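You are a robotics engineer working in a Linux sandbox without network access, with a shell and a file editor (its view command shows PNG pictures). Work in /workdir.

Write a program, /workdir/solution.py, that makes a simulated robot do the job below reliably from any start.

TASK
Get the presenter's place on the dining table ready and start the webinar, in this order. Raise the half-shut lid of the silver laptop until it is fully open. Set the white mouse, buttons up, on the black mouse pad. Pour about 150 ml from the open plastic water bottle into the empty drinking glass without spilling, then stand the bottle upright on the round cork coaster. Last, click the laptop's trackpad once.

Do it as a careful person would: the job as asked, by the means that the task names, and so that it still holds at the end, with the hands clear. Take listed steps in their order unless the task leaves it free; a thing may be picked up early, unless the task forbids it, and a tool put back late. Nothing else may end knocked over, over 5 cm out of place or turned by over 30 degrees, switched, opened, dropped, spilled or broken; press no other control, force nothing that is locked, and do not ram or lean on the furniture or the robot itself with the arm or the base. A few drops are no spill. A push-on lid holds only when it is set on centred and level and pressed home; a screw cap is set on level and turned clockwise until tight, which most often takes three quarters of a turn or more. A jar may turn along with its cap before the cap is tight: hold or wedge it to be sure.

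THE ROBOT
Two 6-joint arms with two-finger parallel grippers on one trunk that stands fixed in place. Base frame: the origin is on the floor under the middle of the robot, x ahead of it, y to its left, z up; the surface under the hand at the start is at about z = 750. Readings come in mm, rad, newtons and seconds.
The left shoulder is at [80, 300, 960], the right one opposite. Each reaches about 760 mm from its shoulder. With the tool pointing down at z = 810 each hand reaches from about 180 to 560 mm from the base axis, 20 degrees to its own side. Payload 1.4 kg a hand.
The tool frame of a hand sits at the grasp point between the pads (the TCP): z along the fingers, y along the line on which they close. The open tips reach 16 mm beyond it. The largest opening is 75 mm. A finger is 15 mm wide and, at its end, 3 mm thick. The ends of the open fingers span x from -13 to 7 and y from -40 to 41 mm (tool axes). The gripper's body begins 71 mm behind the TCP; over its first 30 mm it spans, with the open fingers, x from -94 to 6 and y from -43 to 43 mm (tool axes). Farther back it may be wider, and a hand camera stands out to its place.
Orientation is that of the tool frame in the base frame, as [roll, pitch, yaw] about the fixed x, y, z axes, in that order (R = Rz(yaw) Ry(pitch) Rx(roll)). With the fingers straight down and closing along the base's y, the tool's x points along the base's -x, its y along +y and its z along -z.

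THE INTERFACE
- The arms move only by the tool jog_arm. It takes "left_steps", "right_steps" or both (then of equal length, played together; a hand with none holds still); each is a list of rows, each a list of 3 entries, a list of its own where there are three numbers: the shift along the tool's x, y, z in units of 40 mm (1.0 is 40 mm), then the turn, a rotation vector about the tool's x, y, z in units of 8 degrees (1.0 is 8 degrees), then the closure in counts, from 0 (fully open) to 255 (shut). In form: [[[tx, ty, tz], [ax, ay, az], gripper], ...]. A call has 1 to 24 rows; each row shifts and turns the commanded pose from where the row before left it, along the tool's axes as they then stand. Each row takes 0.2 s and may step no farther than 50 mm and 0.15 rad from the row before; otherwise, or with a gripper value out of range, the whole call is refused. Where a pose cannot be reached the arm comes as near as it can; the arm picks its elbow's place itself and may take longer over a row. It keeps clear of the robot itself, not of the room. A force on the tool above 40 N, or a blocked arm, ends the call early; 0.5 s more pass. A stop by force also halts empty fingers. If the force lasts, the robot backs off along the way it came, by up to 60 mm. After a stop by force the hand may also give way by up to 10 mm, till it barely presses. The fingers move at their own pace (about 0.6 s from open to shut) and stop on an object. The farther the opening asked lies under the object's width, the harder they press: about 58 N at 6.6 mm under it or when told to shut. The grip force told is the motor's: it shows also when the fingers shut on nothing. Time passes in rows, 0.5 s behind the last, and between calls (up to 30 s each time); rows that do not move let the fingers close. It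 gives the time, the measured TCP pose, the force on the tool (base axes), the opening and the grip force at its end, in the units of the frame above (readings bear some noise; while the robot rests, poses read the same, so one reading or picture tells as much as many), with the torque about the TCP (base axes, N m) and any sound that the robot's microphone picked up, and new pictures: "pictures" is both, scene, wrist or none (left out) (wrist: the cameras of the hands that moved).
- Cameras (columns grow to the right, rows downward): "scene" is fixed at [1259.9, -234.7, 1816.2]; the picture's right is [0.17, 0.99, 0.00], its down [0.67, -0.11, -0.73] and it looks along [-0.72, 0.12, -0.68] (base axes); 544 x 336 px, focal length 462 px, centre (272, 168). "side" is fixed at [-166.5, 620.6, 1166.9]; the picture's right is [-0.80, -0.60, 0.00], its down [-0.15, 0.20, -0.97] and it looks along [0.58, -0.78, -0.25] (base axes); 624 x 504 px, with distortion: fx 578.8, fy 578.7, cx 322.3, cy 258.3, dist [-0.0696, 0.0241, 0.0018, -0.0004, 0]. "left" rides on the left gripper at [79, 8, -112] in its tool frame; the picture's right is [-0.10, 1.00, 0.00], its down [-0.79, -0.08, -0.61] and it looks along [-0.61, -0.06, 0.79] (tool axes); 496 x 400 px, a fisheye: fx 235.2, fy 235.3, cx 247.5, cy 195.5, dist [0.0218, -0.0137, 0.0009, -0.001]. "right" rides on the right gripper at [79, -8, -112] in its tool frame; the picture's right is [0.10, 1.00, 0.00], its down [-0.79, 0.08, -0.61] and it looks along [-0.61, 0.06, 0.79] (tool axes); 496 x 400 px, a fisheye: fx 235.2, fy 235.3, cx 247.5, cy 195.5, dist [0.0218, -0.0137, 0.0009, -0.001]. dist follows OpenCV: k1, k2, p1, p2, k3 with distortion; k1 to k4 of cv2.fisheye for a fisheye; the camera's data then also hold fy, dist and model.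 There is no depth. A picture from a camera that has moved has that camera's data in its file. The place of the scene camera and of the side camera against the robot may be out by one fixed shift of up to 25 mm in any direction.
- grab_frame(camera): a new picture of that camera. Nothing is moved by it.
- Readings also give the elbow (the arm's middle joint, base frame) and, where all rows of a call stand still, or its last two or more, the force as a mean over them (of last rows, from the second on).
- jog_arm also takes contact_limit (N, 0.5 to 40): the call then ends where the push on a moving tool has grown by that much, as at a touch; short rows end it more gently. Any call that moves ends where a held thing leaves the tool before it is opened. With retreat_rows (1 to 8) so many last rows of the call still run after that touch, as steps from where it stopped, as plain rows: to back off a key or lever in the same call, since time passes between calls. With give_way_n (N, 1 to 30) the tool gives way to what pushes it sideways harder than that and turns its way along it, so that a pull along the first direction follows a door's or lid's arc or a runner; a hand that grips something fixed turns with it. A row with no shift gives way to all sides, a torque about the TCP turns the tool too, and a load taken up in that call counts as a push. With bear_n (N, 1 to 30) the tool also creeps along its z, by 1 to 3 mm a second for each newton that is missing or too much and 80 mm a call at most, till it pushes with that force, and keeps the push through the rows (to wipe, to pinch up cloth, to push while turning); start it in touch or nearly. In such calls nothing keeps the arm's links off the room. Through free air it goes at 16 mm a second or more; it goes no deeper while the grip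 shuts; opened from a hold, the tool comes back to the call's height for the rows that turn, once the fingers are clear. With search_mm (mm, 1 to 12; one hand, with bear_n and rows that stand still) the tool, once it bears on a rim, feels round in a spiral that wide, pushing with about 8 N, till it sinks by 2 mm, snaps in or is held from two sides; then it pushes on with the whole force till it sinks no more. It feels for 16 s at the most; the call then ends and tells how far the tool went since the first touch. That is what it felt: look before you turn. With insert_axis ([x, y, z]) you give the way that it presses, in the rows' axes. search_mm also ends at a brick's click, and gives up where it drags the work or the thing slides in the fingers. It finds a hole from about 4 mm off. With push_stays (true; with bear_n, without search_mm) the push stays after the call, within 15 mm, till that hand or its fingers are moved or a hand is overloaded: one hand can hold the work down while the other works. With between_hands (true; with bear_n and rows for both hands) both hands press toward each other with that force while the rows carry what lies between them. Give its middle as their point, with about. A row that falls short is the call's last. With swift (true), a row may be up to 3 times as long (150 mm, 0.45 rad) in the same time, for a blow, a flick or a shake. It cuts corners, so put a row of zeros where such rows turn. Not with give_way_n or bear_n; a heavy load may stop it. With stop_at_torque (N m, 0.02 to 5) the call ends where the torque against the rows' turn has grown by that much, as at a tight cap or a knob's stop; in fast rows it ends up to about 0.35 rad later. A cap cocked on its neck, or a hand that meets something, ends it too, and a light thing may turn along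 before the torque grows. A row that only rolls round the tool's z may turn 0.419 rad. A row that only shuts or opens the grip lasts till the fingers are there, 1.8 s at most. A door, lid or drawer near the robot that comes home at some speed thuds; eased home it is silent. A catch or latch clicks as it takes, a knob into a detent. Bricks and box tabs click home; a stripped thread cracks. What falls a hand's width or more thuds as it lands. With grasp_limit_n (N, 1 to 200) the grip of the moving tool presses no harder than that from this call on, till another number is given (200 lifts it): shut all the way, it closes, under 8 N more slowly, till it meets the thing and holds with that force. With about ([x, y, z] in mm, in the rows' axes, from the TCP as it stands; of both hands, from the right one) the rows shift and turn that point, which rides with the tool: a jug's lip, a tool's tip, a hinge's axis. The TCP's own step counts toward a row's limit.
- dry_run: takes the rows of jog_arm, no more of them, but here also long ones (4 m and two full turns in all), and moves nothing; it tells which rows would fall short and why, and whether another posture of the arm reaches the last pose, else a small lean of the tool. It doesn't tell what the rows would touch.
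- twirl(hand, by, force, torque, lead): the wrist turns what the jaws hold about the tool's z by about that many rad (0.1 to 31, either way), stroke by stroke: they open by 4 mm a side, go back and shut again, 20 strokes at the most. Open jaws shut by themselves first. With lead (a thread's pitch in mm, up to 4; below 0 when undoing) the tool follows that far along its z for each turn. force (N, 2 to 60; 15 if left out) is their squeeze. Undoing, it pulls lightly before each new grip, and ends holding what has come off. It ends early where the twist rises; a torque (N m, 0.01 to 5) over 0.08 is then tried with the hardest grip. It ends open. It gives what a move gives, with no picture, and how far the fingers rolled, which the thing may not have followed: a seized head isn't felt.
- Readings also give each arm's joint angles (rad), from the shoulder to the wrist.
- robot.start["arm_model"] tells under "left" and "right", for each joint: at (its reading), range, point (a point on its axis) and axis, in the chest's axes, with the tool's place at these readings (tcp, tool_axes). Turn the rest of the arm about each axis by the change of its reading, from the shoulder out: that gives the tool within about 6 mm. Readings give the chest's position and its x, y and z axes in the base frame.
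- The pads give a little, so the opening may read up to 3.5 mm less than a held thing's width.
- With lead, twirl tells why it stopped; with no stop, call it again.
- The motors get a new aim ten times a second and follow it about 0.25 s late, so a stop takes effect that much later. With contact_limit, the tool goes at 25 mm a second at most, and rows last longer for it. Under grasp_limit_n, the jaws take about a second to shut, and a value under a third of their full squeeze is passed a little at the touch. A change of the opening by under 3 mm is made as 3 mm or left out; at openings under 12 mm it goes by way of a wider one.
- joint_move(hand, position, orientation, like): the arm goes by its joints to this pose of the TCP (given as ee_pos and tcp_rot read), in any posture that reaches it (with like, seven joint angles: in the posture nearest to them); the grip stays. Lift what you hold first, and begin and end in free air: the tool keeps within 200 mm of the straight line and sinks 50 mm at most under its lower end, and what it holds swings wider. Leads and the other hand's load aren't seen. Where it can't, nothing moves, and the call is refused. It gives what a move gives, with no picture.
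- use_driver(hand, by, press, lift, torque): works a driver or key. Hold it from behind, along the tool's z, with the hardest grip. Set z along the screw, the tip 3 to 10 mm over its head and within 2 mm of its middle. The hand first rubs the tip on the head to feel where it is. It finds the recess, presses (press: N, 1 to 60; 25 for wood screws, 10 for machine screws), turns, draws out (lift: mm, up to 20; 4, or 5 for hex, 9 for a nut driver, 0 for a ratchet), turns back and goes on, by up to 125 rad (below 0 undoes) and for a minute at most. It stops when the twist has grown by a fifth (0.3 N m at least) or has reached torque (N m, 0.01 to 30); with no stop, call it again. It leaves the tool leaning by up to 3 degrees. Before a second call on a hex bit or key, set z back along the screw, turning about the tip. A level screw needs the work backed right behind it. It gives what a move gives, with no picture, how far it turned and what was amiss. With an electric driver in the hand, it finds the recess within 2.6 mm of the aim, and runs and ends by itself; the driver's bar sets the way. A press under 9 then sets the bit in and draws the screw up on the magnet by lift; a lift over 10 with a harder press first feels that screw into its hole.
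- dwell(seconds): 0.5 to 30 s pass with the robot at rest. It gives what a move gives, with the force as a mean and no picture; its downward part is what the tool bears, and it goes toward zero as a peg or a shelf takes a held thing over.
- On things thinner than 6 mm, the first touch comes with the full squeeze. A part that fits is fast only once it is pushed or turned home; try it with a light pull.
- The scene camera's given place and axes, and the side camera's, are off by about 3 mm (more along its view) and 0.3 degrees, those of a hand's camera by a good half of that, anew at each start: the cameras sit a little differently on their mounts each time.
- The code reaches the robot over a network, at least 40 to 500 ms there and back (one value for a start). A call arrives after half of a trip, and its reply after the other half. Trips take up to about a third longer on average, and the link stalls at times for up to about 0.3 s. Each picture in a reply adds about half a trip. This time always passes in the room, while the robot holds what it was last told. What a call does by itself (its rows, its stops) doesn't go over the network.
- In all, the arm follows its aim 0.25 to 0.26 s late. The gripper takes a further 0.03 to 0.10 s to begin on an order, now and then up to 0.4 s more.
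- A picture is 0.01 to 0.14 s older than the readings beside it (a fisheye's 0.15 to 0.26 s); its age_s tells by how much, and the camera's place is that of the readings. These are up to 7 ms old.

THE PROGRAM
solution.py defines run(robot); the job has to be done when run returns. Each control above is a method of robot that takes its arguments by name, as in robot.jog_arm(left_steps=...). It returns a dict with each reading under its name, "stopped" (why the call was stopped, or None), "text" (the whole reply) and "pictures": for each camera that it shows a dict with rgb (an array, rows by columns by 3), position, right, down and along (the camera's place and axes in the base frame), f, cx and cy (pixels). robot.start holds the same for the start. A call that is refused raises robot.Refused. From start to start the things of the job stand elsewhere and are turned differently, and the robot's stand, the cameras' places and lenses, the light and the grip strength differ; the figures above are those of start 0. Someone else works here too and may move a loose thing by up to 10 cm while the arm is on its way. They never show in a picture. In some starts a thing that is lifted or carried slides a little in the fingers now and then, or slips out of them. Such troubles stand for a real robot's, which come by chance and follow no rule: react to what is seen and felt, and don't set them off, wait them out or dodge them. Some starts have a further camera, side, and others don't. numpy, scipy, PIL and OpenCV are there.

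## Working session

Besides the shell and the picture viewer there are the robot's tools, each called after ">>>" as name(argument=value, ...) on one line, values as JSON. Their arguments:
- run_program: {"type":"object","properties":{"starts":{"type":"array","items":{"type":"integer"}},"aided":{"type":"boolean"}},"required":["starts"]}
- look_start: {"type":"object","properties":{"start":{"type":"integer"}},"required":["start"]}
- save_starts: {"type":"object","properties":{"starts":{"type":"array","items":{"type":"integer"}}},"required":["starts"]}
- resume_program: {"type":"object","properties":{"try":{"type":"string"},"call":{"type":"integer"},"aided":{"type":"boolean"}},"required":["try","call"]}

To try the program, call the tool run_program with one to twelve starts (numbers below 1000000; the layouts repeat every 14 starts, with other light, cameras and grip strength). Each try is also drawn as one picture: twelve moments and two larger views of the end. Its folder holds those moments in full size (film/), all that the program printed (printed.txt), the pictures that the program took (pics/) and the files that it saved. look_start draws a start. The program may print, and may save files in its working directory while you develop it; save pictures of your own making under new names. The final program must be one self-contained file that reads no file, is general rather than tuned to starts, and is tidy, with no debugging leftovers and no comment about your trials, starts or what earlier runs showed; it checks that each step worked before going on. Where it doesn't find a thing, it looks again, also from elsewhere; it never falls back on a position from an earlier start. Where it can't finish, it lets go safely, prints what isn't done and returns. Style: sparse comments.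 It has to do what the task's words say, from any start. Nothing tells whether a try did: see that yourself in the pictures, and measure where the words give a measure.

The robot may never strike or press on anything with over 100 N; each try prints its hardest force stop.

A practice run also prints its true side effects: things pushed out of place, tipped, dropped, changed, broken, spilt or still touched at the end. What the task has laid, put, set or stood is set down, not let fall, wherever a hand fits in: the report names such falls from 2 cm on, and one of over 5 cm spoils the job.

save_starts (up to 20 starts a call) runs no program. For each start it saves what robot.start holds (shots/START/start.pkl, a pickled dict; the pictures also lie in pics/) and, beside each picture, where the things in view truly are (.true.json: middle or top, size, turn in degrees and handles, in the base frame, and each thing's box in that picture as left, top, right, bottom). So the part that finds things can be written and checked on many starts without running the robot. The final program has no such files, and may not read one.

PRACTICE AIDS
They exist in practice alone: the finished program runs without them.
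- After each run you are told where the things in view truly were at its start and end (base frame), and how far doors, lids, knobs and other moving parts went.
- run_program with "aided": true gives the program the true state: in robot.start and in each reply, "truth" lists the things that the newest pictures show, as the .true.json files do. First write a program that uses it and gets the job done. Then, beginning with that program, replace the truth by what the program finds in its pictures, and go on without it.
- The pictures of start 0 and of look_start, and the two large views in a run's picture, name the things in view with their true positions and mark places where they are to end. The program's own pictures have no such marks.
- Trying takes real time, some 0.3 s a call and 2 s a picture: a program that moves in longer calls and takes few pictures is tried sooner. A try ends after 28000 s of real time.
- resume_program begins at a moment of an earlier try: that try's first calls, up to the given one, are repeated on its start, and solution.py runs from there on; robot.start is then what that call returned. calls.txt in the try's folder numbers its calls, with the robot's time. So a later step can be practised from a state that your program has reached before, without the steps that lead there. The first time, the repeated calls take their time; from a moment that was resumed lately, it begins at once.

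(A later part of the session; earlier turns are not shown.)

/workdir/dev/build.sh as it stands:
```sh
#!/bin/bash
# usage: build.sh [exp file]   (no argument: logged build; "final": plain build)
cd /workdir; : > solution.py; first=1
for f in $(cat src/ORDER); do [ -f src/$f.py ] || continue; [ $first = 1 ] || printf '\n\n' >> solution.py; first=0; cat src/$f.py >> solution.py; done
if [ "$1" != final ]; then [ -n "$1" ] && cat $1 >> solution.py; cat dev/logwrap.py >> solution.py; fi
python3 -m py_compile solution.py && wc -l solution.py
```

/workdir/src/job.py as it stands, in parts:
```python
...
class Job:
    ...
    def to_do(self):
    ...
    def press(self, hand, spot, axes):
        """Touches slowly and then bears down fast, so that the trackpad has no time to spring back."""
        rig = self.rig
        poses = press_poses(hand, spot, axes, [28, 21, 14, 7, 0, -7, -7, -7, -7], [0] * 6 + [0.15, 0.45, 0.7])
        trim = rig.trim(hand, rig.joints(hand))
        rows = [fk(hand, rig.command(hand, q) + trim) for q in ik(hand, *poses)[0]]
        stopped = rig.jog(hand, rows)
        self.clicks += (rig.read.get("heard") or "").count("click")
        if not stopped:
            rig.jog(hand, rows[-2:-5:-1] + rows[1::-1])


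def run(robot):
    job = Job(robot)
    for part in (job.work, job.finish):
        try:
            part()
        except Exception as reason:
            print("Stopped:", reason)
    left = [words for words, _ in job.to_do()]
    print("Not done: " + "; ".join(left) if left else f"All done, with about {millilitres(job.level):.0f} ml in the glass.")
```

```bash
cd /workdir; cat src/world.py src/watch.py src/shapes.py; cat exp/e12.py; cat dev/logwrap.py
```

```text
ARM_RADII = [45, 45, 52, 48, 45, 45, 46, 38, 42]


class World:
    """What is known to stand where, and the moves that keep clear of it."""

    def __init__(self, rig):
        self.rig = rig
        self.rng = np.random.default_rng(0)
        self.at = {}
        self.depth = 2000.0
        self.held = {hand: np.zeros((0, 4)) for hand in SIDE}

    @property
    def laptop(self):
        return Laptop(*self.at["laptop"])

    def things(self):
        """Distance functions. What lies deeper in the table than the work is not surveyed, and so kept out of."""
        at = self.at
        found = {"table": lambda p: p[..., 2] - TABLE, "beyond": lambda p: self.depth - p[..., 0],
                 "plate": box([26, 0, 822], np.eye(3), [128, 434, 26]), "pole": cylinder([-20, 0], 50, 1600)}
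        for hand in SIDE:
            found["base " + hand] = cylinder(arm_base(hand), 52, 995)
        if "laptop" in at:
            found["laptop"], found["lid"] = self.laptop.base(), self.laptop.lid()
        if "mouse" in at:
            found["mouse"] = box(at["mouse"][:3] + MOUSE_SIZE[2] / 2 * UP, rot(2, at["mouse"][3]), MOUSE_SIZE / 2)
        if "pad" in at:
            turn = rot(2, at["pad"][3])
            found["wrist rest"] = box(at["pad"][:3] + turn @ [85, 0, 8], turn, [34, 52, 16])
        if "bottle" in at:
            body, neck = (cylinder(at["bottle"], r, at["bottle"][2] + top) for r, top in ((32, 168), (17, BOTTLE_TOP)))
            found["bottle"] = lambda p: np.minimum(body(p), neck(p))
        if "glass" in at:
            found["glass"] = cylinder(at["glass"], GLASS_R, TABLE + GLASS_TOP)
        return found

    def spheres(self, hand, Q, gap=None, held=None):
        shoulder, elbow, pitch, wrist, tcp, R = chain(hand, Q)
        tool = np.vstack([hand_balls(hand, self.rig.gap(hand) if gap is None else gap), self.held[hand] if held is None else held])
        top = np.cross(unit(wrist - pitch), rot(2, Q[:, 0])[..., 1])
        arm = [shoulder + s * (elbow - shoulder) for s in (0.45, 0.72, 1)] + [elbow + s * (pitch - elbow) for s in (0.25, 0.5, 0.75, 1)]
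        arm = np.stack(arm + [wrist + 40 * top, wrist + 76 * top], 1)
        return np.concatenate([arm, tcp[:, None] + tool[:, :3] @ np.swapaxes(R, 1, 2)], 1), np.r_[ARM_RADII, tool[:, 3]]

    def other_arm(self, hand, Q=None):
        other = other_hand(hand)
        centres, radii = self.spheres(other, self.rig.joints(other)[None] if Q is None else Q)
        return balls(centres.reshape(-1, 3), np.tile(radii, len(centres)) + 15)

    def cover(self, name, camera=None):
        """Distance from all that can hide the named thing from a camera, or take up its place."""
        things, own = self.things(), "lid" if name == "laptop" else name
        parts = [things[part] for part in ("lid", "bottle", "plate", "pole") if part in things and part != own]
        for hand in SIDE:
            centres, radii = self.spheres(hand, self.rig.joints(hand)[None])
            first = len(radii) - len(self.held[hand]) if hand == camera else 0
            if first < len(radii):
                parts.append(balls(centres[0, first:], radii[first:] - 4))
        return lambda p: np.min([distance(p) for distance in parts], 0)

    def clearance(self, hand, Q, skip=(), gap=None, held=None, extra=(), slack=None):
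        """Least distance of the arm from all things, for each row of joint angles; slack credits named things."""
        Q = np.atleast_2d(Q)
        centres, radii = self.spheres(hand, Q, gap, held)
        things = dict(self.things(), other=self.other_arm(hand), **{f"extra {k}": e for k, e in enumerate(extra)})
        least = np.full(len(Q), 200.0)
        for name, distance in things.items():
            if name not in skip:
                first = 4 if name == "base " + hand else 0
                least = np.minimum(least, (distance(centres[:, first:]) - radii[first:]).min(1) + (slack or {}).get(name, 0))
        own = np.linalg.norm(centres[:, 8:, None] - centres[:, None, :3], axis=-1) - radii[8:, None] - radii[:3]
        return np.minimum(least, own.min((1, 2)))

    def blocked(self, hand, Q, ends, margin, **options):
        """Which rows of joint angles lack room; the margin is less near ends that are themselves close to something."""
        Q = np.vstack([ends, Q])
        room, (P, R) = self.clearance(hand, Q, **options), fk(hand, Q)
        eased = room[:2] - 2.5 + 0.2 * np.linalg.norm(P[:, None] - P[:2], axis=-1)
        return ((room < np.minimum(eased.min(1), margin)) | (ik(hand, P, R)[1] < 0.005))[2:]

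    def escape(self, hand, q, **options):
        """A short way from a tight place into the open."""
        way = [q]
        while len(way) < 10 and self.clearance(hand, way[-1], **options)[0] < 50:
            near = np.clip(way[-1] + 0.07 * unit(self.rng.normal(0, 1, (150, 6))), Q_LO + 0.04, Q_HI - 0.04)
            near = near[ik(hand, *fk(hand, near))[1] > 0.02]
            way.append(near[self.clearance(hand, near, **options).argmax()] if len(near) else q)
        return way[1:]

    def connect(self, ends, spread, blocked):
        """Grows a tree of ways from each of two ends till they meet."""
        trees, (a, b) = [[way] for way in ends], (way[-1] for way in ends)
        for k in range(250):
            target = a + self.rng.random() * (b - a) + min(k / 30, 1) * self.rng.normal(0, spread)
            for tree in trees[::1 - k % 2 * 2]:
                way = min(tree, key=lambda way: np.linalg.norm((way[-1] - target) / (spread + 0.01)))
                steps = densify([way[-1], target], 0.04)
                stop = blocked(steps)
                target = steps[max(stop.argmax() - 2, 0) if stop.any() else -1]
                tree.append(way + [target])
            if not stop.any():
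                return self.shorten(densify(trees[0][-1] + trees[1][-1][::-1], 0.04), blocked)
        return None

    def shorten(self, path, blocked):
        for _ in range(60):
            i, j = np.sort(self.rng.integers(-3, len(path) + 3, 2).clip(0, len(path) - 1))
            cut = densify(path[[i, j]], 0.04)
            if j > i + 1 and not blocked(cut).any():
                path = np.vstack([path[:i], cut, path[j + 1:]])
        return ndimage.uniform_filter1d(np.pad(path, ((1, 1), (0, 0)), "edge"), 3, 0, mode="nearest")

    def route(self, hand, goal, **options):
        ends = [self.rig.joints(hand), goal]
        if not self.blocked(hand, densify(ends), ends, 32, **options).any():
            return ends
        ways = [[q] + self.escape(hand, q, **options) for q in ends]
        spread = np.array([0.4, 0.4, 0.5, 0.6, 0.7, 1])
        for margin in (35, 20):
            path = self.connect(ways, spread, lambda Q: self.blocked(hand, Q, ends, margin, **options))
            if path is not None:
                return path
        return None

    def low_route(self, hand, start, goal, tilt, scale=200.0):
        """A way for a held thing that keeps it as low as can be, and level to about tilt."""
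        def joints(states):
            return ik(hand, scale * states[:, :3], rot(0, states[:, 4]) @ rot(1, states[:, 5]) @ rot(2, states[:, 3]) @ goal[1])[0]

        ends = np.array([np.r_[p / scale, logm(R @ goal[1].T)[2], 0, 0] for p, R in (start, goal)])
        for margin, lift, free in ((22, 0, 0), (22, 20, 0), (22, 20, 1), (14, 0, 0), (14, 20, 1), (20, 60, 1), (14, 125, 1), (8, 20, 1), (8, 200, 1)):
            ways = [[end, end + [0, 0, lift / scale, 0, 0, 0]] for end in ends]
            path = self.connect(ways, np.array([0.6, 0.6, 0, 0.6, free * tilt, free * tilt]),
                                lambda S: self.blocked(hand, joints(S), joints(ends), margin, slack={"table": margin - 7}))
            if path is not None:
                return np.vstack([ik(hand, *start)[0], joints(path)])
        return None

    def vantages(self, hand, points, distance, elevation, azimuth=None, seen=(), extra=(), blocking=()):
        """Joint angles, each with its cost, from which the hand's camera has the points in plain view; best first."""
        n, rng, middle = 12000, self.rng, points.mean(0)
        toward = arm_base(hand) - middle
        wanted, spread = (np.arctan2(toward[1], toward[0]), 1.2) if azimuth is None else azimuth
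        noise = rng.normal(0, 1, (3, n))
        ray = (rot(2, wanted + spread * noise[0]) @ rot(1, -elevation - 0.12 * noise[1]))[..., 0]
        eye = middle + ray * (distance * np.exp(0.2 * noise[2]))[:, None]
        model = self.rig.wrap(hand, self.rig.robot.start["pictures"][hand])
        mount = Rotation.from_euler("xyz", self.rig.robot.start[hand + "_tcp_rot"]).as_matrix().T @ model.R
        pixel = np.stack([rng.uniform(110, 385, n), rng.uniform(60, 170, n)], -1)
        sight = model.bearings(pixel) @ mount.T
        R = frame(-ray, rng.normal(0, 1, (n, 3)) - UP) @ np.swapaxes(frame(sight, np.array([1.0, 0, 0])), 1, 2)
        Q, margin = ik(hand, eye - R @ CAMERA_AT, R)
        uv = model.pixels((points - eye[:, None]) @ R @ mount)
        inside = cv2.erode(model.free, np.ones((21, 21), np.uint8), borderValue=0)
        cost = (noise ** 2).sum(0) + 2 * (np.linalg.norm(pixel - model.c, axis=1) / 130) ** 2 + 0.3 * Q[:, 5] ** 2
        keep = np.nonzero((margin > 0.1) & (lookup(inside, uv, True) > 0).all(1))[0]
        keep = keep[np.argsort(cost[keep])][:1200]
        for others in ((), extra) if len(keep) else ():
            keep = keep[self.clearance(hand, Q[keep], {"other"} & set(seen), extra=others) > 28][:250]
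            if not len(keep):
                return []
        line = points[:, None] + np.linspace(0.04, 0.9, 16)[:, None] * (eye[keep][:, None, None] - points[:, None])
        things = dict(self.things(), other=self.other_arm(hand))
        for distance_to in [things[name] for name in things if name not in ("table", "beyond", "wrist rest", *seen)] + list(blocking):
            cost[keep] += 60 * (distance_to(line).min(2) < 4).mean(1)
        return [(cost[k], Q[k]) for k in keep[np.argsort(cost[keep])]]


def other_hand(hand):
    return "left" if hand == "right" else "right"


def frame(first, second):
    side = unit(np.cross(first, second))
    return np.stack([first, np.cross(side, first), side], -1)
PARKED = [-0.1, -0.5, 1.92, 1.25, 0, 0]
SURVEY = [[0, -0.25, 1.75, 1.3, 0, 0], [0.45, -0.2, 1.7, 1.35, -0.25, -0.5], [0.75, 0.2, 1.25, 1.35, -0.2, 0.7],
          [0.1, 0.25, 1.25, 1.35, 0.3, -0.9], [-0.15, 0.1, 1.45, 1.25, 0.2, 0.6]]
# Edge support that tells a thing from clutter, and the least that it gets where it is in full view.
SURE = {"laptop": 0.5, "bottle": 0.5, "glass": 0.48, "mouse": 1.25, "coaster": 1.0, "pad": 0.6}
DUE = {"laptop": 0.42, "bottle": 0.22, "glass": 0.24, "mouse": 1.1, "coaster": 0.9, "pad": 0.35}
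Sighting = collections.namedtuple("Sighting", "score due state")


def mirrored(hand, q):
    return np.array(q, float) * [SIDE[hand], 1, 1, 1, SIDE[hand], SIDE[hand]]


class Watch:
    """Finds the things, and keeps an eye on them while the arms move."""

    def __init__(self, world):
        self.world, self.rig, self.at = world, world.rig, world.at
        self.fixed = [name for name in self.rig.slack if name not in SIDE]
        self.places, self.lost = None, set()

    def survey(self):
        rig = self.rig
        views = [rig.wrap(name, pic) for name, pic in rig.robot.start["pictures"].items() if name in SIDE]
        for hand in SIDE:
            p, R = rig.pose(hand)
            self.glide(hand, straight(hand, (p, R), (p + [-15, 0, 100], tool_axes(0, 1.45)))[0])
            for q in SURVEY + [PARKED]:
                self.glide(hand, [rig.joints(hand), mirrored(hand, q)])
                views.append(rig.snap(hand))
        views += [rig.snap(name) for name in self.fixed]
        if not rig.cal.survey(views):
            raise Trouble("the table top was not made out")
        rig.slack.update((name, view.slack) for name, view in zip(self.fixed[::-1], views[::-1]))
        grid = GRID[::4, ::4]
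        on_table = cv2.blur(bare_table(views, grid).astype(np.float32), (21, 21)) > 0.25
        in_reach = np.min([np.linalg.norm(grid - arm_base(hand), axis=-1) for hand in SIDE], 0) < 850
        self.places = grid[on_table & in_reach & (grid[..., 0] > 170)]
        self.lost = {name for name in SURE if not self.find(views, name)}

    def candidates(self, views, name, near=None):
        if name == "laptop":
            return search_laptop(views, np.radians(50) if near is None else near[3])
        places = self.places if near is None else self.places[np.linalg.norm(self.places[:, :2] - near[:2], axis=1) < 135]
        if name == "glass":
            places = places[self.world.cover(name)(places[:, None] + np.outer([40, 100], UP)).min(1) > 25]
        return search(views, name, places)

    def find(self, views, name):
        state, score = self.candidates(views, name)[0]
        if score > SURE[name] * np.sqrt(len(views)):
            self.at[name] = state
            return True
        return False

    def seek(self, name):
        """Looks for a thing from several places high above the table."""
        world, last, views = self.world, self.at.get(name), []
        unsure = box([600, 0, TABLE], np.eye(3), [430, 700, 230]) if last is None else cylinder(last, 120, TABLE + 200)
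        for turn in (0, 0.9, -0.9, 0.4):
            for hand in SIDE:
                spot = world.rng.choice(self.places) if last is None else np.r_[last[:2], TABLE]
                toward = arm_base(hand) - spot
                if not len(world.held[hand]):
                    azimuth = np.arctan2(toward[1], toward[0]) + turn, 0.4
                    choices = world.vantages(hand, spot + [[0, 0, 0], [0, 0, 100]], 400, 1.0, azimuth, (name,), [unsure])
                    if self.visit(hand, choices, watchful=False, extra=[unsure]):
                        views.append(self.rig.look(hand))
                        self.visit(hand, [(0, mirrored(hand, PARKED))], watchful=False, extra=[unsure])
            if views and self.find(views + [self.rig.look(camera) for camera in self.fixed], name):
                self.lost.discard(name)
                return
        raise Trouble(f"the {name} was not found")

    def sighting(self, views, name, state):
        """The support for a state and what would be due to it, both without the hidden parts of the outline."""
        score = shown = 0.0
        for view in views:
            outline = OUTLINE[name](view.pos, state[None])
            points = outline[0][0]
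            reach = np.linalg.norm(view.pos - points, axis=1)[:, None, None]
            line = points[:, None] + (view.pos - points)[:, None] * np.minimum(np.arange(8, 600, 14)[:, None] / reach, 0.95)
            clear = (self.world.cover(name, view.hand)(line).min(1) > 4) & (view.sample(view.free, points, True) > 0)
            score += (outline_scores(view, outline, 0.7)[0] * clear).mean()
            shown += clear.mean()
        return Sighting(score, DUE[name] * shown, state)

    def track(self, views, name, sure):
        """The thing where it was; it is looked for elsewhere only if that place is seen to be empty."""
        old = self.at[name]
        starts = [old, likeliest_lid(views, old)] if name == "laptop" else [old]
        best = max((self.sighting(views, name, refine(views, name, start, 3)[0]) for start in starts), key=lambda s: s.score)
        if best.score < best.due:
            rivals = [self.sighting(views, name, state) for state, _ in self.candidates(views, name, old)]
            best = max([best] + [s for s in rivals if s.score > max(s.due, 0.8 * sure, 1.5 * best.score)], key=lambda s: s.score)
        return best

    def check(self, *needed):
        """Takes new pictures and brings the places up to date; the needed things have to show in them."""
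        views = [self.rig.look(name) for name in self.rig.slack]
        news = []
        for name in [name for name in SURE if name in self.at and name not in self.lost]:
            old, sure = self.at[name], SURE[name] * np.sqrt(len(views))
            score, due, state = self.track(views, name, sure)
            if score > max(0.65 * due, (0.5 if name in needed else 0.8) * sure):
                swung = name == "laptop" and name not in needed and abs(state[3] - old[3]) > 0.1
                if swung or np.linalg.norm(state[:2] - old[:2]) > 10:
                    news.append(f"the {name} has moved")
                elif name not in needed:
                    continue
                self.at[name] = state
            elif name in needed or (name in ("glass", "bottle") and score < 0.65 * due and due > 1.5 * DUE[name]):
                self.lost.add(name)
                news.append(f"the {name} is out of sight")
        if news:
            raise Again(", ".join(news))
        return dict(zip(self.rig.slack, views))

    def glide(self, hand, path, speed=170.0, **options):
        stopped = self.rig.glide(hand, path, speed, **options)
        if stopped:
            raise Again(stopped)

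    def follow(self, hand, path, speed=170.0, watchful=True, **options):
        """Near the glass and the bottle, which others may shift, it goes bit by bit and looks in between."""
        path, first = densify(path), 0
        centres, radii = self.world.spheres(hand, path)
        tall = [(distance(centres) - radii).min(1) for name, distance in self.world.things().items() if name in ("glass", "bottle")]
        room = np.min(tall + [np.full(len(path), 200.0)], 0)
        way = np.r_[0, np.cumsum(np.linalg.norm(np.diff(centres[:, len(ARM_RADII):], axis=0), axis=-1).mean(1))]
        for k in range(len(path) if watchful else 0):
            if room[k] < 90 and way[k] - way[first] > 80 and way[-1] - way[k] > 35 and room[k:].min() < room[k] - 5:
                self.glide(hand, path[first:k + 1], speed, **options)
                self.check()
                first = k
        self.glide(hand, path[first:], speed, **options)

    def visit(self, hand, choices, watchful=True, **options):
        """Takes the hand to the first of these vantages to which there is a clear way."""
        for _, q in choices[:6]:
            path = self.world.route(hand, q, **options)
            if path is not None:
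                self.rig.slack[hand] = np.zeros(6)
                self.follow(hand, path, watchful=watchful)
                return True
        return False

    def travel(self, hand, q, **options):
        if not self.visit(hand, [(0, q)], **options):
            raise Again(f"no clear way for the {hand} hand")

    def park(self, hand):
        if np.abs(self.rig.joints(hand) - mirrored(hand, PARKED)).max() > 0.12:
            self.travel(hand, mirrored(hand, PARKED), skip=("beyond",))
BOTTLE_Z = np.array([0, 6, 110, 125, 143, 188, 213.0])
BOTTLE_R = np.array([26, 31.5, 32, 31, 29, 12.5, 12.5])
BOTTLE_TOP, LIP_R = 213.0, 11.0
GLASS_TOP, GLASS_R, GLASS_FOOT_R, GLASS_FLOOR = 110.0, 35.0, 30.5, 9.0
COASTER_R, COASTER_TOP = 50.0, 6.0
PAD_HALF, PAD_TOP = np.array([128.0, 90.0]), 4.0
MOUSE_SIZE = np.array([102.0, 58.0, 27.0])
LAPTOP_WIDTH, LAPTOP_DEPTH, LAPTOP_TOP, HINGE_Z = 352.0, 238.0, 16.0, 13.0
LID_OPEN, TRACKPAD_AT = np.radians(105), 186.0
FORK_GAP, FORK_PLAY, MOUSE_GRIP_Z = 44.0, 0.1, 17.0
CAMERA_AT = np.array([79.0, 0.0, -112.0])
LEVELS = np.arange(GLASS_FLOOR, GLASS_TOP - 8, 0.5)


def inner_radius(z):
    return np.interp(z, [0, GLASS_TOP], [GLASS_FOOT_R, GLASS_R]) - 1.8


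def millilitres(level):
    return np.pi * inner_radius((level + GLASS_FLOOR) / 2) ** 2 * (level - GLASS_FLOOR) / 1000


class Laptop:
    """Placed by the middle of its hinge; along runs with the hinge, front points to the user."""

    def __init__(self, x, y, yaw, angle):
        self.state = np.array([x, y, yaw, angle])
        self.hinge, self.angle = np.array([x, y, TABLE + HINGE_Z]), angle
        self.along, self.front = rot(2, yaw).T[:2]

    def lid_axes(self, angle=None):
        """Columns: with the hinge, up the lid, out of its back."""
        return rot(2, self.state[2]) @ rot(0, self.angle if angle is None else angle)

    def front_corners(self):
        return [self.hinge + end * LAPTOP_WIDTH / 2 * self.along + LAPTOP_DEPTH * self.front for end in (-1, 1)]

    def base(self):
        half = np.array([LAPTOP_WIDTH, LAPTOP_DEPTH + 4, LAPTOP_TOP]) / 2
        return box(self.hinge + (half[1] - 4) * self.front + (half[2] - HINGE_Z) * UP, self.lid_axes(0), half)

    def lid(self, angle=None):
        axes = self.lid_axes(angle)
        return box(self.hinge + axes @ [0, LAPTOP_DEPTH / 2 - 5, 6], axes, [LAPTOP_WIDTH / 2, LAPTOP_DEPTH / 2 + 5, 4])


def cylinder(centre, radius, top, bottom=0.0):
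    def distance(p):
        a = np.hypot(p[..., 0] - centre[0], p[..., 1] - centre[1]) - radius
        b = np.maximum(p[..., 2] - top, bottom - p[..., 2])
        return np.hypot(np.maximum(a, 0), np.maximum(b, 0)) + np.minimum(np.maximum(a, b), 0)
    return distance


def box(centre, axes, half):
    def distance(p):
        d = np.abs((p - centre) @ axes) - half
        return np.linalg.norm(np.maximum(d, 0), axis=-1) + np.minimum(d.max(-1), 0)
    return distance


def balls(centres, radii):
    def distance(p):
        square = (p ** 2).sum(-1)[..., None] - 2 * p @ centres.T + (centres ** 2).sum(-1)
        return (np.sqrt(np.maximum(square, 0)) - radii).min(-1)
    return distance


def hand_balls(hand, gap):
    """Spheres (x, y, z, radius) that cover a gripper and its camera, in tool axes."""
    finger = [(3, 2, 12, 4), (-2, 3, -2, 8), (-4, 5, -20, 11), (-22, 4, -24, 9), (-6, 10, -40, 13), (-32, 7, -42, 12),
              (-7, 14, -58, 13), (-33, 12, -60, 14), (-60, 10, -62, 13), (-84, 8, -66, 13)]
    parts = [(x, s * (gap / 2 + y), z, r) for x, y, z, r in finger for s in (-1, 1)]
    parts += [(x, y, -80, 17) for x in (-9, -44, -79) for y in (-32, 0, 32)]
    parts += [(-44, 0, z, 33) for z in (-112, -142, -172)]
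    parts += [(x, -8 * SIDE[hand], -125, 9) for x in (0, 22, 44)] + [(82, -8 * SIDE[hand], -119, 24)]
    return np.array(parts, float)


def bottle_grip(pitch, height, depth):
    """The bottle's foot and axis in tool axes, for fingers that dip by pitch, hold it at height and reach depth past its axis."""
    axis = tool_axes(0, pitch).T @ UP
    return np.array([0, 0, -depth]) - height * axis, axis


def bottle_balls(grip):
    foot, axis = bottle_grip(*grip)
    side = unit(np.cross(axis, [0, 1, 0]))
    ring = [foot + 10 * axis + 22 * (np.cos(a) * side + np.sin(a) * np.cross(axis, side)) for a in np.arange(8) * np.pi / 4]
    stack = [(32, 32), (58, 33), (84, 33), (110, 33), (136, 32), (160, 26), (180, 18), (194, 17), (204, 14)]
    return np.array([np.r_[p, 10] for p in ring] + [np.r_[foot + h * axis, r] for h, r in stack])

def run(robot):
    job=Job(robot);job.watch.survey();job.open_lid();job.take_stock();g=job.rig;W=job.world;rng=np.random.default_rng(1)
    job.watch.check('laptop');job.keep_near(*W.laptop.front_corners())
    h,spot,best=job.choose(rank_presses);yaw=np.arctan2(*(spot-arm_base(h))[1::-1]);sign=np.sign(ik(h,spot,best)[0][5])
    job.reach(h,"laptop",lambda:press_poses(h,spot,best,[90,60,35]),0,1)
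    def rows_for(s,ax,mm,kg):
        trim=g.trim(h,g.joints(h))
        return [fk(h,g.command(h,q)+trim) for q in ik(h,*press_poses(h,s,ax,mm,kg))[0]]
    mm=[14,8,4,0,-4,-8,-12,-16,-20,-24,-30];o=[]
    for m,row in zip(mm,rows_for(spot,best,mm,0)):
        a=g.aim[h];g.jog(h,[(a[0]+(row[0]-a[0])*f,a[1]@expm(f*logm(a[1].T@row[1]))) for f in (.5,1)],1)
        p,R=g.pose(h);tip=min((p+R@[x,y,15.5])[2] for x in(-5,7) for y in(-3,3))
        o.append(f"{m}:{tip-766:.1f}/{robot.T['trackpad'].get('now')}{'c'*(g.read.get('heard') or '').count('click')}")
    print(*o)
    V={'cur':([28,21,14,7,0,-7,-7,-7,-7],[0]*6+[.15,.45,.7]),
       'slow':([28,21,15,10,6,2,-2,-6,-6,-6,-6],[0]*8+[.15,.4,.6]),
       'hard':([28,21,14,7,0,-7,-7,-7],[0]*6+[.3,.6])}
    out={}
    for i in range(96):
        v=list(V)[i%3];dz=rng.uniform(-6,6);s=spot+rng.uniform(-1,1,3)*[8,8,0]+dz*UP
        ax=rot(2,rng.uniform(-.1,.1))@best
        P,R=press_poses(h,s,ax,[60,35])
        g.glide(h,[g.joints(h),ik(h,P[0],R[0])[0]],100);g.settle(h,P[0],R[0],2,1)
        g.glide(h,straight(h,g.pose(h),(P[1],R[1]))[0],40,keep_trim=True);g.settle(h,P[1],R[1],tries=3)
        rows=rows_for(s,ax,*V[v]);st=g.jog(h,rows);n=(g.read.get('heard') or '').count('click')
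        if not st: g.jog(h,rows[-2:-5:-1]+rows[1::-1])
        o=f"{n}{'s' if st else ''}{'+' if g.read.get('heard') and not st else ''}"
        out.setdefault(v,[]).append('.' if o=='1' else f'{o}({dz:.0f})')
    for k,v in out.items(): print(k,''.join(v))
    job.back_off(h,*(x[0] for x in press_poses(h,spot,best,[90])))


import pickle as _pickle, traceback as _tb, time as _time
np.set_printoptions(precision=1,suppress=True,linewidth=200)
_NAMES={'glass':'drinking glass','bottle':'water bottle','coaster':'cork coaster','pad':'mouse pad','mouse':'computer mouse','laptop':'laptop lid'}
class _Log:
    def __init__(self, robot):
        self._r=robot; self.start=robot.start; self.Refused=robot.Refused; self.notes=[]; self.T={}; self.trace=[]
        self.log=[('start',None,self.start)]
    def __getattr__(self,name):
        f=getattr(self._r,name)
        def call(**k):
            r=f(**k); self.log.append((name,k,r))
            self.T.update({t['name']:t for t in r.get('truth') or []})
            if r.get('heard'): self.say('HEARD',r['heard'])
            if r.get('stopped'): self.say('STOP',r['stopped'][:100])
            return r
        return call
    def say(self,*a): self.trace.append(f'{len(self.log)-1} '+' '.join(str(x) for x in a))
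    def errs(self,at):
        out=[]
        for n,s in at.items():
            t=self.T.get(_NAMES[n])
            if t is None: out.append(f'{n[:3]} {s[:2].round()}');continue
            d=s[:2]-np.array(t['pivot' if n=='laptop' else 'centre'][:2])
            out.append(f'{n[:3]} {d[0]:.0f},{d[1]:.0f}'+(f' {np.degrees(s[3]):.1f}/{t["now"]}' if n=='laptop' else ''))
        return '; '.join(out)
_L=None
def _wrap(cls,name,show):
    f=getattr(cls,name)
    def g(self,*a,**k):
        t0=_time.process_time()
        try: r=f(self,*a,**k)
        except Exception as e:
            _L.say(name,'!!',type(e).__name__,str(e)[:80],show(self,a,None) if name=='check' else '');raise
        _L.say(name,show(self,a,r),f'[{_time.process_time()-t0:.0f}s]');return r
    setattr(cls,name,g)
_fmt=lambda x:str([np.round(y,2).tolist() if not isinstance(y,str) else y for y in x if not (isinstance(y,np.ndarray) and y.ndim>1)])
_wrap(Watch,'check',lambda s,a,r:f'{a} '+_L.errs(s.at))
_wrap(Watch,'survey',lambda s,a,r:f'{s.lost} '+_L.errs(s.at))
_wrap(Watch,'seek',lambda s,a,r:f'{a} '+_L.errs(s.at))
_wrap(Job,'choose',lambda s,a,r:a[0].__name__+_fmt(r))
_wrap(Job,'plan_bottle',lambda s,a,r:_fmt(r))
_wrap(Job,'reach',lambda s,a,r:f'{a[:2]} err {s.rig.pose(a[0])[0]-a[2]()[0][-1]}')
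_wrap(Job,'take',lambda s,a,r:f'{a[:2]} gap {s.width} weigh {s.rig.weigh(a[0]):.2f} z {s.rig.pose(a[0])[0][2]:.0f} {_L.T.get(_NAMES[a[1]],{}).get("foot_top_z")}')
_wrap(Job,'carry',lambda s,a,r:f'err {s.rig.pose(s.hand)[0]-a[0]}')
_wrap(Job,'set_down',lambda s,a,r:f'{a[0]}')
def _grip(s,a,r):
    p,R=s.rig.pose(s.hand);foot,axis=bottle_grip(*s.grip);t=_L.T.get('water bottle')
    return f'{np.degrees(s.grip[0]):.1f} {np.array(s.grip[1:])} tilt {np.degrees(np.arccos((R@axis)[2])):.1f} load {s.rig.load[s.hand]:.2f}'+(f' true {t["tilt"]} err {p+R@(foot+106.5*axis)-t["centre"]}' if t else '')
_wrap(Job,'sight_grip',_grip)
_wrap(Job,'plan_pour',lambda s,a,r:f'{np.degrees(r[:2])} cost {r[2][0][0]:.1f} eye {(lambda p,R:p+R@CAMERA_AT)(*fk(other_hand(s.hand),r[2][0][1]))-s.at["glass"]}')
def _gauge(s,a,r):
    v=a[0];_L.notes.append(('gauge',len(_L.log)-1,v.pos,v.R,s.glass,s.before.pos,s.before.R))
    return f'{r} wet {s.wet} t {_L.log[-2][2].get("time_s")} tilt {_L.T.get("water bottle",{}).get("tilt")}'
_wrap(Gauge,'update',_gauge)
for _n in ('open_lid','move_mouse','pour','stand_bottle','click','put_aside'): _wrap(Job,_n,lambda s,a,r:f'END t={s.rig.read["time_s"]}')
def _try(f):
    def g(self):
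        try: f(self)
        except (Trouble,Again): raise
        except Exception: print(_tb.format_exc()[-1200:]);raise
    return g
Job.work,Job.finish=_try(Job.work),_try(Job.finish)
_run=run
def run(robot):
    global _L
    L=_L=_Log(robot)
    try: _run(L)
    except Exception: print(_tb.format_exc()[-900:])
    finally:
        _pickle.dump(L.log,open('log.pkl','wb')); _pickle.dump(L.notes,open('notes.pkl','wb')); open('trace.txt','w').write('\n'.join(L.trace)+'\n')
```

```bash
cd /workdir; python3 - <<'E'
import re
p='src/job.py';s=open(p).read()
s=s.replace("[28, 21, 14, 7, 0, -7, -7, -7, -7], [0] * 6 + [0.15, 0.45, 0.7])","[28, 21, 15, 10, 6, 2, -2, -6, -6, -6, -6], [0] * 8 + [0.15, 0.4, 0.6])")
s=s.replace("""    left = [words for words, _ in job.to_do()]
""","""    if job.clicks > 1:
        print(f"The trackpad clicked {job.clicks} times.")
    left = [words for words, _ in job.to_do()]
""")
open(p,'w').write(s)
E
mkdir -p bak/025; cp src/* bak/025/; dev/build.sh; cat dev/stress.py; cat dev/all.sh
```

```text
1818 solution.py
exec(open('/workdir/dev/ideal.py').read().split("if __name__")[0])
def free_move(n,name,rng):
    T=truth(n);c=lambda k:np.r_[T[k]['centre'][:2],750.]
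    at=dict(bottle=c('water bottle'),glass=c('drinking glass'),coaster=c('cork coaster'),pad=c('mouse pad'),mouse=c('computer mouse'));R=dict(bottle=32,glass=35,coaster=50,pad=115,mouse=50)
    L=laptop_from(T['laptop lid'])
    for _ in range(500):
        d=rng.uniform(50,100)*level_unit(rng.uniform(0,7));p=at[name]+d
        if p[0]>200+R[name] and min([np.linalg.norm(p-q)-R[k]-R[name] for k,q in at.items() if k!=name]+[min(L.base()(p),L.lid(1.9)(p+np.array([[0,0,10],[0,0,100],[0,0,200]])[:2+(name=='bottle')]).min())-R[name]])>20: return {name:d[:2].round()}
    return {}
for a in sys.argv[2:]:
    n=int(a);rng=np.random.default_rng(n+100*int(sys.argv[1]))
    for name in ('glass','glass',rng.choice(['bottle','mouse','coaster','pad'])):
        try: simulate(n,free_move(n,str(name),rng))
        except Exception: traceback.print_exc()
#!/bin/bash
cd /workdir; export OMP_NUM_THREADS=1 OPENBLAS_NUM_THREADS=1
(python3 dev/ideal.py 0 1 2 3 4 5 6 > /tmp/o1 2>&1 &  python3 dev/ideal.py 7 8 9 10 11 12 13 > /tmp/o2 2>&1; wait); cat /tmp/o1 /tmp/o2 | grep -v resisted | cut -c1-200 | uniq -c
```

```bash
cd /workdir; cat src/see.py src/cam.py
```

```text
def edge_map(view, blur):
    """For each pixel: the doubled direction of its edge, and the direction in which it gets brighter."""
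    if blur not in view.edges:
        image = cv2.GaussianBlur(np.log(view.rgb.astype(np.float32) + 25), (0, 0), 0.6)
        gx, gy = cv2.Scharr(image, -1, 1, 0) / 32, cv2.Scharr(image, -1, 0, 1) / 32
        xx, yy, xy = (gx * gx).sum(-1), (gy * gy).sum(-1), (gx * gy).sum(-1)
        free = cv2.erode(view.free, np.ones((5, 5), np.uint8), borderValue=0)
        scale = 2 * cv2.GaussianBlur(xx + yy, (0, 0), 2 + blur) + 2 * np.median((xx + yy)[free > 0]) + 1e-9
        doubled = cv2.GaussianBlur(np.dstack([yy - xx, -2 * xy]), (0, 0), blur) / scale[..., None]
        rise = cv2.GaussianBlur(np.dstack([gx.mean(-1), gy.mean(-1)]), (0, 0), blur) * (2.5 * blur + 1)
        rise /= np.sqrt((rise ** 2).sum(-1, keepdims=True) + 0.25)
        view.edges[blur] = (np.dstack([doubled, rise]) * free[..., None]).astype(np.float32)
    return view.edges[blur]


def outline_scores(view, outline, blur):
    """How well edges lie along an outline: points, tangents (anticlockwise), and how much brighter the inside is."""
    points, tangents, brighter = outline
    uv = view.project(points)
    dx, dy = np.moveaxis(unit(view.project(points + tangents) - uv), -1, 0)
    e = np.moveaxis(lookup(edge_map(view, blur), uv), -1, 0)
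    return e[0] * (dx * dx - dy * dy) + e[1] * 2 * dx * dy + brighter * (e[2] * dy - e[3] * dx)


def outline_score(view, outline, blur):
    return outline_scores(view, outline, blur).mean(-1)


def joined(*parts):
    return (np.concatenate([p[0] for p in parts], 1), np.concatenate([p[1] for p in parts], 1),
            np.concatenate([np.full(p[0].shape[1], p[2]) for p in parts]))


def level_unit(angle):
    return np.stack([np.cos(angle), np.sin(angle), 0 * angle], -1)


def ring(eye, foot, z, radius, count, span=(-np.pi, np.pi), brighter=0.0):
    """Part of a level circle over each foot; angle 0 faces the eye."""
    to = eye - foot
    out = level_unit(np.arctan2(to[:, 1:2], to[:, :1]) + span[0] + (np.arange(count) + 0.5) / count * (span[1] - span[0]))
    return foot[:, None] + z * UP + radius * out, np.cross(UP, out), brighter


def flanks(eye, foot, z, profile):
    """Both sides of an upright round body's silhouette."""
    to, radius = eye - foot, np.interp(z, *profile)
    slope = np.interp(z + 0.5, *profile) - np.interp(z - 0.5, *profile)
    half = np.arccos(np.clip((radius + slope * (to[:, 2:] - z)) / np.hypot(to[:, :1], to[:, 1:2]), -1, 1))
    out = level_unit(np.arctan2(to[:, 1:2], to[:, :1]) + np.hstack([half, -half]))
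    z, radius, slope = (np.tile(a, 2)[:, None] for a in (z, radius, slope))
    return foot[:, None] + z * UP + radius * out, UP + slope * out, 0.0


def glass_outline(eye, S):
    foot = S[:, :3]
    return joined(ring(eye, foot, GLASS_TOP, GLASS_R - 0.5, 28), ring(eye, foot, 2, GLASS_FOOT_R - 1, 8, (-1.5, 1.5)),
                  flanks(eye, foot, np.linspace(10, 102, 9), ([0, GLASS_TOP], [GLASS_FOOT_R, GLASS_R])))


def bottle_outline(eye, S):
    foot, front = S[:, :3], (-1.2, 1.2)
    return joined(flanks(eye, foot, np.r_[10:140:16, 152, 164, 176, 204], (BOTTLE_Z, BOTTLE_R)),
                  ring(eye, foot, 66, 32, 8, front, 0.5), ring(eye, foot, 110.5, 32, 8, front, -0.5), ring(eye, foot, 2, 29, 5, front),
                  ring(eye, foot, 198, 15, 6, (-1.8, 1.8)), ring(eye, foot, BOTTLE_TOP, 12.5, 8))


def coaster_outline(eye, S):
    return joined(ring(eye, S[:, :3], COASTER_TOP, COASTER_R, 14, (np.pi / 2, 3 * np.pi / 2), 1),
                  ring(eye, S[:, :3], 2, COASTER_R, 14, (-np.pi / 2, np.pi / 2), 1))


def pad_outline(eye, S):
    t = np.linspace(0, 2 * np.pi, 49)
    egg = np.stack([PAD_HALF[0] * np.cos(t), PAD_HALF[1] * np.sin(t) * (1 - 0.17 * np.cos(t)), 0 * t + PAD_TOP - 1], -1)
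    t = np.linspace(1.7, 2 * np.pi - 1.7, 11)
    rest = np.stack([84 + 36 * np.cos(t), 56 * np.sin(t), 0 * t + PAD_TOP + 2], -1)
    turn = np.swapaxes(rot(2, S[:, 3]), 1, 2)
    return joined(*[(S[:, None, :3] + (c[1:] + c[:-1]) / 2 @ turn, unit(np.diff(c, axis=0)) @ turn, b) for c, b in ((egg, -0.7), (rest, 0))])


def mouse_outline(eye, S):
    """The silhouette of a rounded box."""
    half, turn, power = np.r_[MOUSE_SIZE[:2] / 2, 10.5], rot(2, S[:, 3]), 1.365
    middle = S[:, :3] + 7.5 * UP
    sight = unit((eye - middle)[:, None] @ turn)
    around = level_unit((np.arange(28) + 0.5) * np.pi / 14)
    normal = around * np.abs(around) ** 1.3 / half ** 1.5
    normal = unit(normal - (normal * sight).sum(-1, keepdims=True) * sight)
    reach = np.abs(half * normal)
    rim = half * np.sign(normal) * (reach / np.linalg.norm(reach, power, -1, True)) ** (power - 1)
    back = np.swapaxes(turn, 1, 2)
    return middle[:, None] + rim @ back, np.cross(sight, normal) @ back, 1.0


def laptop_outline(eye, S):
    hinge = np.c_[S[:, :2], np.full(len(S), TABLE + HINGE_Z)][:, None]
    parts, s = [], np.linspace(0.06, 0.94, 10)[:, None]
    lid, base = (np.swapaxes(rot(2, S[:, 2]) @ rot(0, angle), 1, 2) for angle in (S[:, 3], 0 * S[:, 3]))
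    for turn, half, near, far, height, edges in ((lid, LAPTOP_WIDTH / 2, -9, LAPTOP_DEPTH, 8, 4), (base, LAPTOP_WIDTH / 2, 0, LAPTOP_DEPTH, -1, 3),
                                                 (base, 139, 22, 131, 3, 3)):
        corners = np.array([[half, near, height], [half, far, height], [-half, far, height], [-half, near, height]])
        for a, b in zip(corners[:edges], np.roll(corners, -1, 0)):
            parts.append((hinge + (a + s * (b - a)) @ turn, np.tile(unit(b - a), (len(s), 1)) @ turn, 0.0))
    return joined(*parts)


OUTLINE = {"glass": glass_outline, "bottle": bottle_outline, "coaster": coaster_outline,
           "pad": pad_outline, "mouse": mouse_outline, "laptop": laptop_outline}
FREEDOM = {"glass": [1, 1, 0], "bottle": [1, 1, 0], "coaster": [1, 1, 0],
           "pad": [1, 1, 0, 0.015], "mouse": [1, 1, 0, 0.03], "laptop": [1, 1, 0.006, 0.008]}


def support(views, name, states, blur):
    """Each view's score for each state of the thing."""
    states = np.atleast_2d(states)
    return np.array([np.concatenate([outline_score(view, OUTLINE[name](view.pos, states[k:k + 4000]), blur)
                                     for k in range(0, len(states), 4000)]) for view in views])


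def climb(score, state, spread, blurs=(2, 1.2, 0.7)):
    """Random search that narrows in on the best state; gives it and its score."""
    rng = np.random.default_rng(0)
    for blur in np.repeat(blurs, 3):
        S = state + spread * rng.normal(0, 1, (25 * np.count_nonzero(spread), len(state)))
        top = S[np.argsort(-score(S, blur))[:len(S) // 7]]
        state, spread = top.mean(0), 0.35 * spread + 0.65 * top.std(0)
    return state, score(state[None], blurs[-1])[0]


def refine(views, name, state, reach=5.0):
    return climb(lambda S, blur: support(views, name, S, blur).sum(0), state, reach * np.array(FREEDOM[name]))


def peaks(states, scores, count, apart):
    found, scores = [], scores.copy()
    for _ in range(count):
        found.append(states[scores.argmax()])
        scores[np.linalg.norm(states[:, :2] - found[-1][:2], axis=1) < apart] = -np.inf
    return found


def search(views, name, places):
    """The thing's likeliest states among the places, best first, each with its score."""
    S = places
    if name == "pad":
        round_end = sum(outline_score(view, ring(view.pos, places, PAD_TOP, 92, 36, brighter=-0.7), 2) for view in views)
        turns = np.radians(np.arange(0, 360, 10))
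        S = np.vstack([np.c_[p + 35 * level_unit(turns), turns] for p in peaks(places, round_end, 12, 12)])
    elif name == "mouse":
        S = np.vstack([np.c_[places[::3], np.full(len(places[::3]), a)] for a in np.radians(np.arange(0, 180, 30))])
    seeds = peaks(S, support(views, name, S, 2).sum(0), 4, 25)
    return sorted((refine(views, name, seed) for seed in seeds), key=lambda f: -f[1])


def bare_table(views, places, z=0.0):
    """Whether views see the dark table top through each place."""
    votes = seeing = 0
    for view in views:
        coarse = GRID[::6, ::6].reshape(-1, 3)
        below = view.sample(view.grey, coarse)[view.sample(view.free, coarse, True) > 0]
        if len(below) > 100:
            free = view.sample(view.free, places + z * UP, True) > 0
            votes = votes + (free & (view.sample(view.grey, places + z * UP) < 1.9 * np.percentile(below, 25) + 5))
            seeing = seeing + free
    return votes > 0.3 * seeing


def search_laptop(views, angle):
    """Starts from bright patches of the laptop's size that have table around them."""
    step = 4
    places = GRID[::step, ::step]
    bare = bare_table(views, places, 10).astype(np.float32)
    offsets = np.stack(np.meshgrid(*[np.arange(-32, 33) * step * CELL] * 2, 0, indexing="ij"), -1)[:, :, 0]
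    states, scores = [], []
    for yaw in np.radians(np.arange(0, 180, 6)):
        out = (np.abs(offsets @ rot(2, yaw))[..., :2] - [LAPTOP_WIDTH / 2, LAPTOP_DEPTH / 2]).max(-1)
        inside, around = out < -6, (out > 6) & (out < 32)
        scores.append(cv2.filter2D(bare, -1, around / around.sum() - 2 * inside / inside.sum(), borderType=cv2.BORDER_CONSTANT).ravel())
        states.append(np.c_[places.reshape(-1, 3)[:, :2], np.full(bare.size, yaw)])
    found = []
    for x, y, yaw in peaks(np.vstack(states), np.hstack(scores), 3, 60):
        for turn in (yaw, yaw + np.pi):
            hinge = np.array([x, y]) - LAPTOP_DEPTH / 2 * rot(2, turn)[:2, 1]
            state, _ = climb(lambda S, blur: support(views, "laptop", S, blur).sum(0), np.r_[hinge, turn, angle],
                             np.array([14, 14, 0.07, 0.2]), (5, 3.5, 2))
            found.append(refine(views, "laptop", state))
    return sorted(found, key=lambda f: -f[1])


def likeliest_lid(views, state):
    states = np.c_[np.tile(state[:3], (60, 1)), np.radians(np.linspace(15, 133, 60))]
    return states[support(views, "laptop", states, 2).sum(0).argmax()]


def fit_grip(views, pose, grip):
    """The held bottle's pitch, height and depth in the hand."""
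    usual = np.r_[grip, 0, 0]

    def score(S, blur):
        axes = pose[1] @ rot(2, S[:, 4]) @ np.swapaxes(tool_axes(0, S[:, 0]), 1, 2)
        foot = pose[0] + np.c_[0 * S[:, 3], S[:, 3], -S[:, 2]] @ pose[1].T - S[:, 1:2] * axes[..., 2]
        back, total = np.swapaxes(axes, 1, 2), -0.01 * (((S - usual) / [0.1, 12, 8, 1.5, 0.02]) ** 2).sum(1)
        for view in views:
            eye = np.einsum("ni,nij->nj", view.pos - foot, axes)
            points, tangents, brighter = bottle_outline(eye, 0 * eye)
            total += outline_score(view, (foot[:, None] + points @ back, tangents @ back, brighter), blur)
        return total

    spread = np.array([0.06, 6, 5, 1.5, 0.02])
    S = usual + 2 * spread * np.random.default_rng(0).normal(0, 1, (3000, 5)) * [1, 1, 1, 0.5, 0.5]
    state, _ = max((climb(score, seed, 0.6 * spread) for seed in [usual, *S[np.argsort(-score(S, 2))[:8]]]), key=lambda f: f[1])
    return tuple(state[:3])


def surface_scores(view, empty, glass):
    """For each of LEVELS: how much a water surface shows there that the picture of the empty glass lacks."""
    out = ring(view.pos, glass[None], 0, 1, 48)[0] - glass
    points = glass + LEVELS[:, None, None] * UP + inner_radius(LEVELS)[:, None, None] * out
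    tangents = np.cross(UP, out)
    now, before = (outline_scores(v, (points, tangents, 0), 1.2) for v in (view, empty))
    gain = now - np.maximum(before, 0)
    near, far = gain[:, 15:33].mean(1), np.roll(gain, 24, 1)[:, 15:33].mean(1)
    return near + far + np.minimum(near, far)


class Gauge:
    """Follows the rising water in the glass through the pictures of a camera at rest."""

    def __init__(self, view, glass, level):
        self.before, self.glass, self.level = view, glass, level
        self.evidence = -np.abs(LEVELS - level)
        self.wet, self.outline = False, 0.0

    def update(self, view):
        last, self.outline = self.outline, support([view], "glass", self.glass, 1.2).item()
        if self.outline < 0.6 * last:
            raise Again("the glass is no longer in its place")
        scores = surface_scores(view, self.before, self.glass)
        rise = LEVELS[:, None] - LEVELS
        cost = np.where(rise < 0, -0.3 * rise, 0.01 * rise + 0.001 * rise ** 2)
        self.evidence = (self.evidence - cost).max(1) + np.maximum(scores - 0.3, 0)
        k = self.evidence.argmax()
        self.level, self.wet = LEVELS[k], self.wet or scores[k] > 0.5
        return self.level
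GRIPPER_OUTLINE = {
    "left": [(184, 160), (198, 180), (198, 288), (247, 288), (247, 264), (309, 258), (299, 150), (313, 148),
             (388, 220), (406, 258), (366, 332), (325, 372), (325, 400), (188, 400), (188, 370), (140, 325), (98, 264)],
    "right": [(180, 150), (196, 150), (186, 260), (248, 266), (248, 292), (293, 292), (295, 180), (306, 162), (318, 166),
              (398, 267), (352, 335), (308, 372), (308, 400), (173, 400), (173, 372), (125, 332), (86, 266), (104, 222)]}


class View:
    """A picture with its camera; R holds the picture's right, down and along as columns."""

    def __init__(self, pic, hand=None, q=None, load=0.0, gap=75.0):
        self.rgb = np.asarray(pic["rgb"])
        self.h, self.w = self.rgb.shape[:2]
        self.pos = np.array(pic["position"], float)
        u, _, vt = np.linalg.svd(np.array([pic["right"], pic["down"], pic["along"]], float).T)
        self.R = u @ vt
        self.f = np.array([pic["f"], pic.get("fy", pic["f"])], float)
        self.c = np.array([pic["cx"], pic["cy"]], float)
        self.fisheye = pic.get("model") == "fisheye"
        self.k = np.zeros(5)
        if pic.get("dist") is not None:
            self.k[:len(pic["dist"])] = pic["dist"]
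        if not self.k.any():
            self.c -= 0.5
        self.hand, self.q, self.load = hand, q, load
        self.told = self.pos, self.R
        self.slack, self.edges = np.zeros(6), {}
        self.grey = self.rgb.astype(np.float32).mean(-1)
        self.free = np.ones((self.h, self.w), np.uint8)
        if hand:
            self.free[:] = 0
            cv2.circle(self.free, (int(self.c[0]), int(self.c[1])), int(1.095 * self.f[0]), 1, -1)
            outline = np.array(GRIPPER_OUTLINE[hand])
            cv2.fillPoly(self.free, [cv2.convexHull(outline) if gap < 59 else outline], 0)

    def _bend(self, t):
        k, s = self.k, t * t
        return t * (1 + s * (k[0] + s * (k[1] + s * (k[2] + s * k[3]))))

    def _distort(self, xy):
        k, x, y = self.k, xy[..., 0], xy[..., 1]
        s = np.minimum(x * x + y * y, 2.0)
        g = 1 + s * (k[0] + s * (k[1] + s * k[4]))
        return np.stack([x * g + 2 * k[2] * x * y + k[3] * (s + 2 * x * x),
                         y * g + k[2] * (s + 2 * y * y) + 2 * k[3] * x * y], -1)

    def pixels(self, d):
        if self.fisheye:
            r = np.maximum(np.hypot(d[..., 0], d[..., 1]), 1e-9)
            t = np.minimum(np.arctan2(r, d[..., 2]), 1.6)
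            return d[..., :2] * (self._bend(t) / r)[..., None] * self.f + self.c
        return self._distort(d[..., :2] / np.maximum(d[..., 2:], 1e-3)) * self.f + self.c

    def project(self, p):
        return self.pixels((np.asarray(p, float) - self.pos) @ self.R)

    def bearings(self, uv):
        xy = (np.asarray(uv, float) - self.c) / self.f
        if self.fisheye:
            r = np.maximum(np.linalg.norm(xy, axis=-1), 1e-9)
            t = r.copy()
            for _ in range(6):
                t = t + r - self._bend(t)
            return np.concatenate([xy * (np.sin(t) / r)[..., None], np.cos(t)[..., None]], -1)
        g = xy.copy()
        for _ in range(6):
            g = g + xy - self._distort(g)
        return unit(np.concatenate([g, np.ones_like(g[..., :1])], -1))

    def rays(self, uv):
        return self.bearings(uv) @ self.R.T

    def on_level(self, uv, z):
        d = self.rays(uv)
        return self.pos + d * ((z - self.pos[2]) / np.minimum(d[..., 2], -1e-6))[..., None]

    def sample(self, image, p, nearest=False):
        """The image's values at the world points p; 0 outside of it."""
        uv = self.project(p).astype(np.float32)
        return lookup(image, uv, nearest)


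def lookup(image, uv, nearest=False):
    flat = uv.reshape(-1, 2).astype(np.float32)
    grid = np.concatenate([flat, np.zeros((-len(flat) % 256, 2), np.float32)]).reshape(-1, 256, 2)
    out = cv2.remap(image, grid, None, cv2.INTER_NEAREST if nearest else cv2.INTER_LINEAR)
    return out.reshape((-1,) + image.shape[2:])[:len(flat)].reshape(uv.shape[:-1] + image.shape[2:])
```

```bash
cd /workdir; export OMP_NUM_THREADS=1 OPENBLAS_NUM_THREADS=1; nohup python3 dev/stress.py 1 0 1 2 3 4 5 6 7 8 9 10 11 12 13 > /tmp/stress1.txt 2>&1 &
echo started
```

```text
started
```

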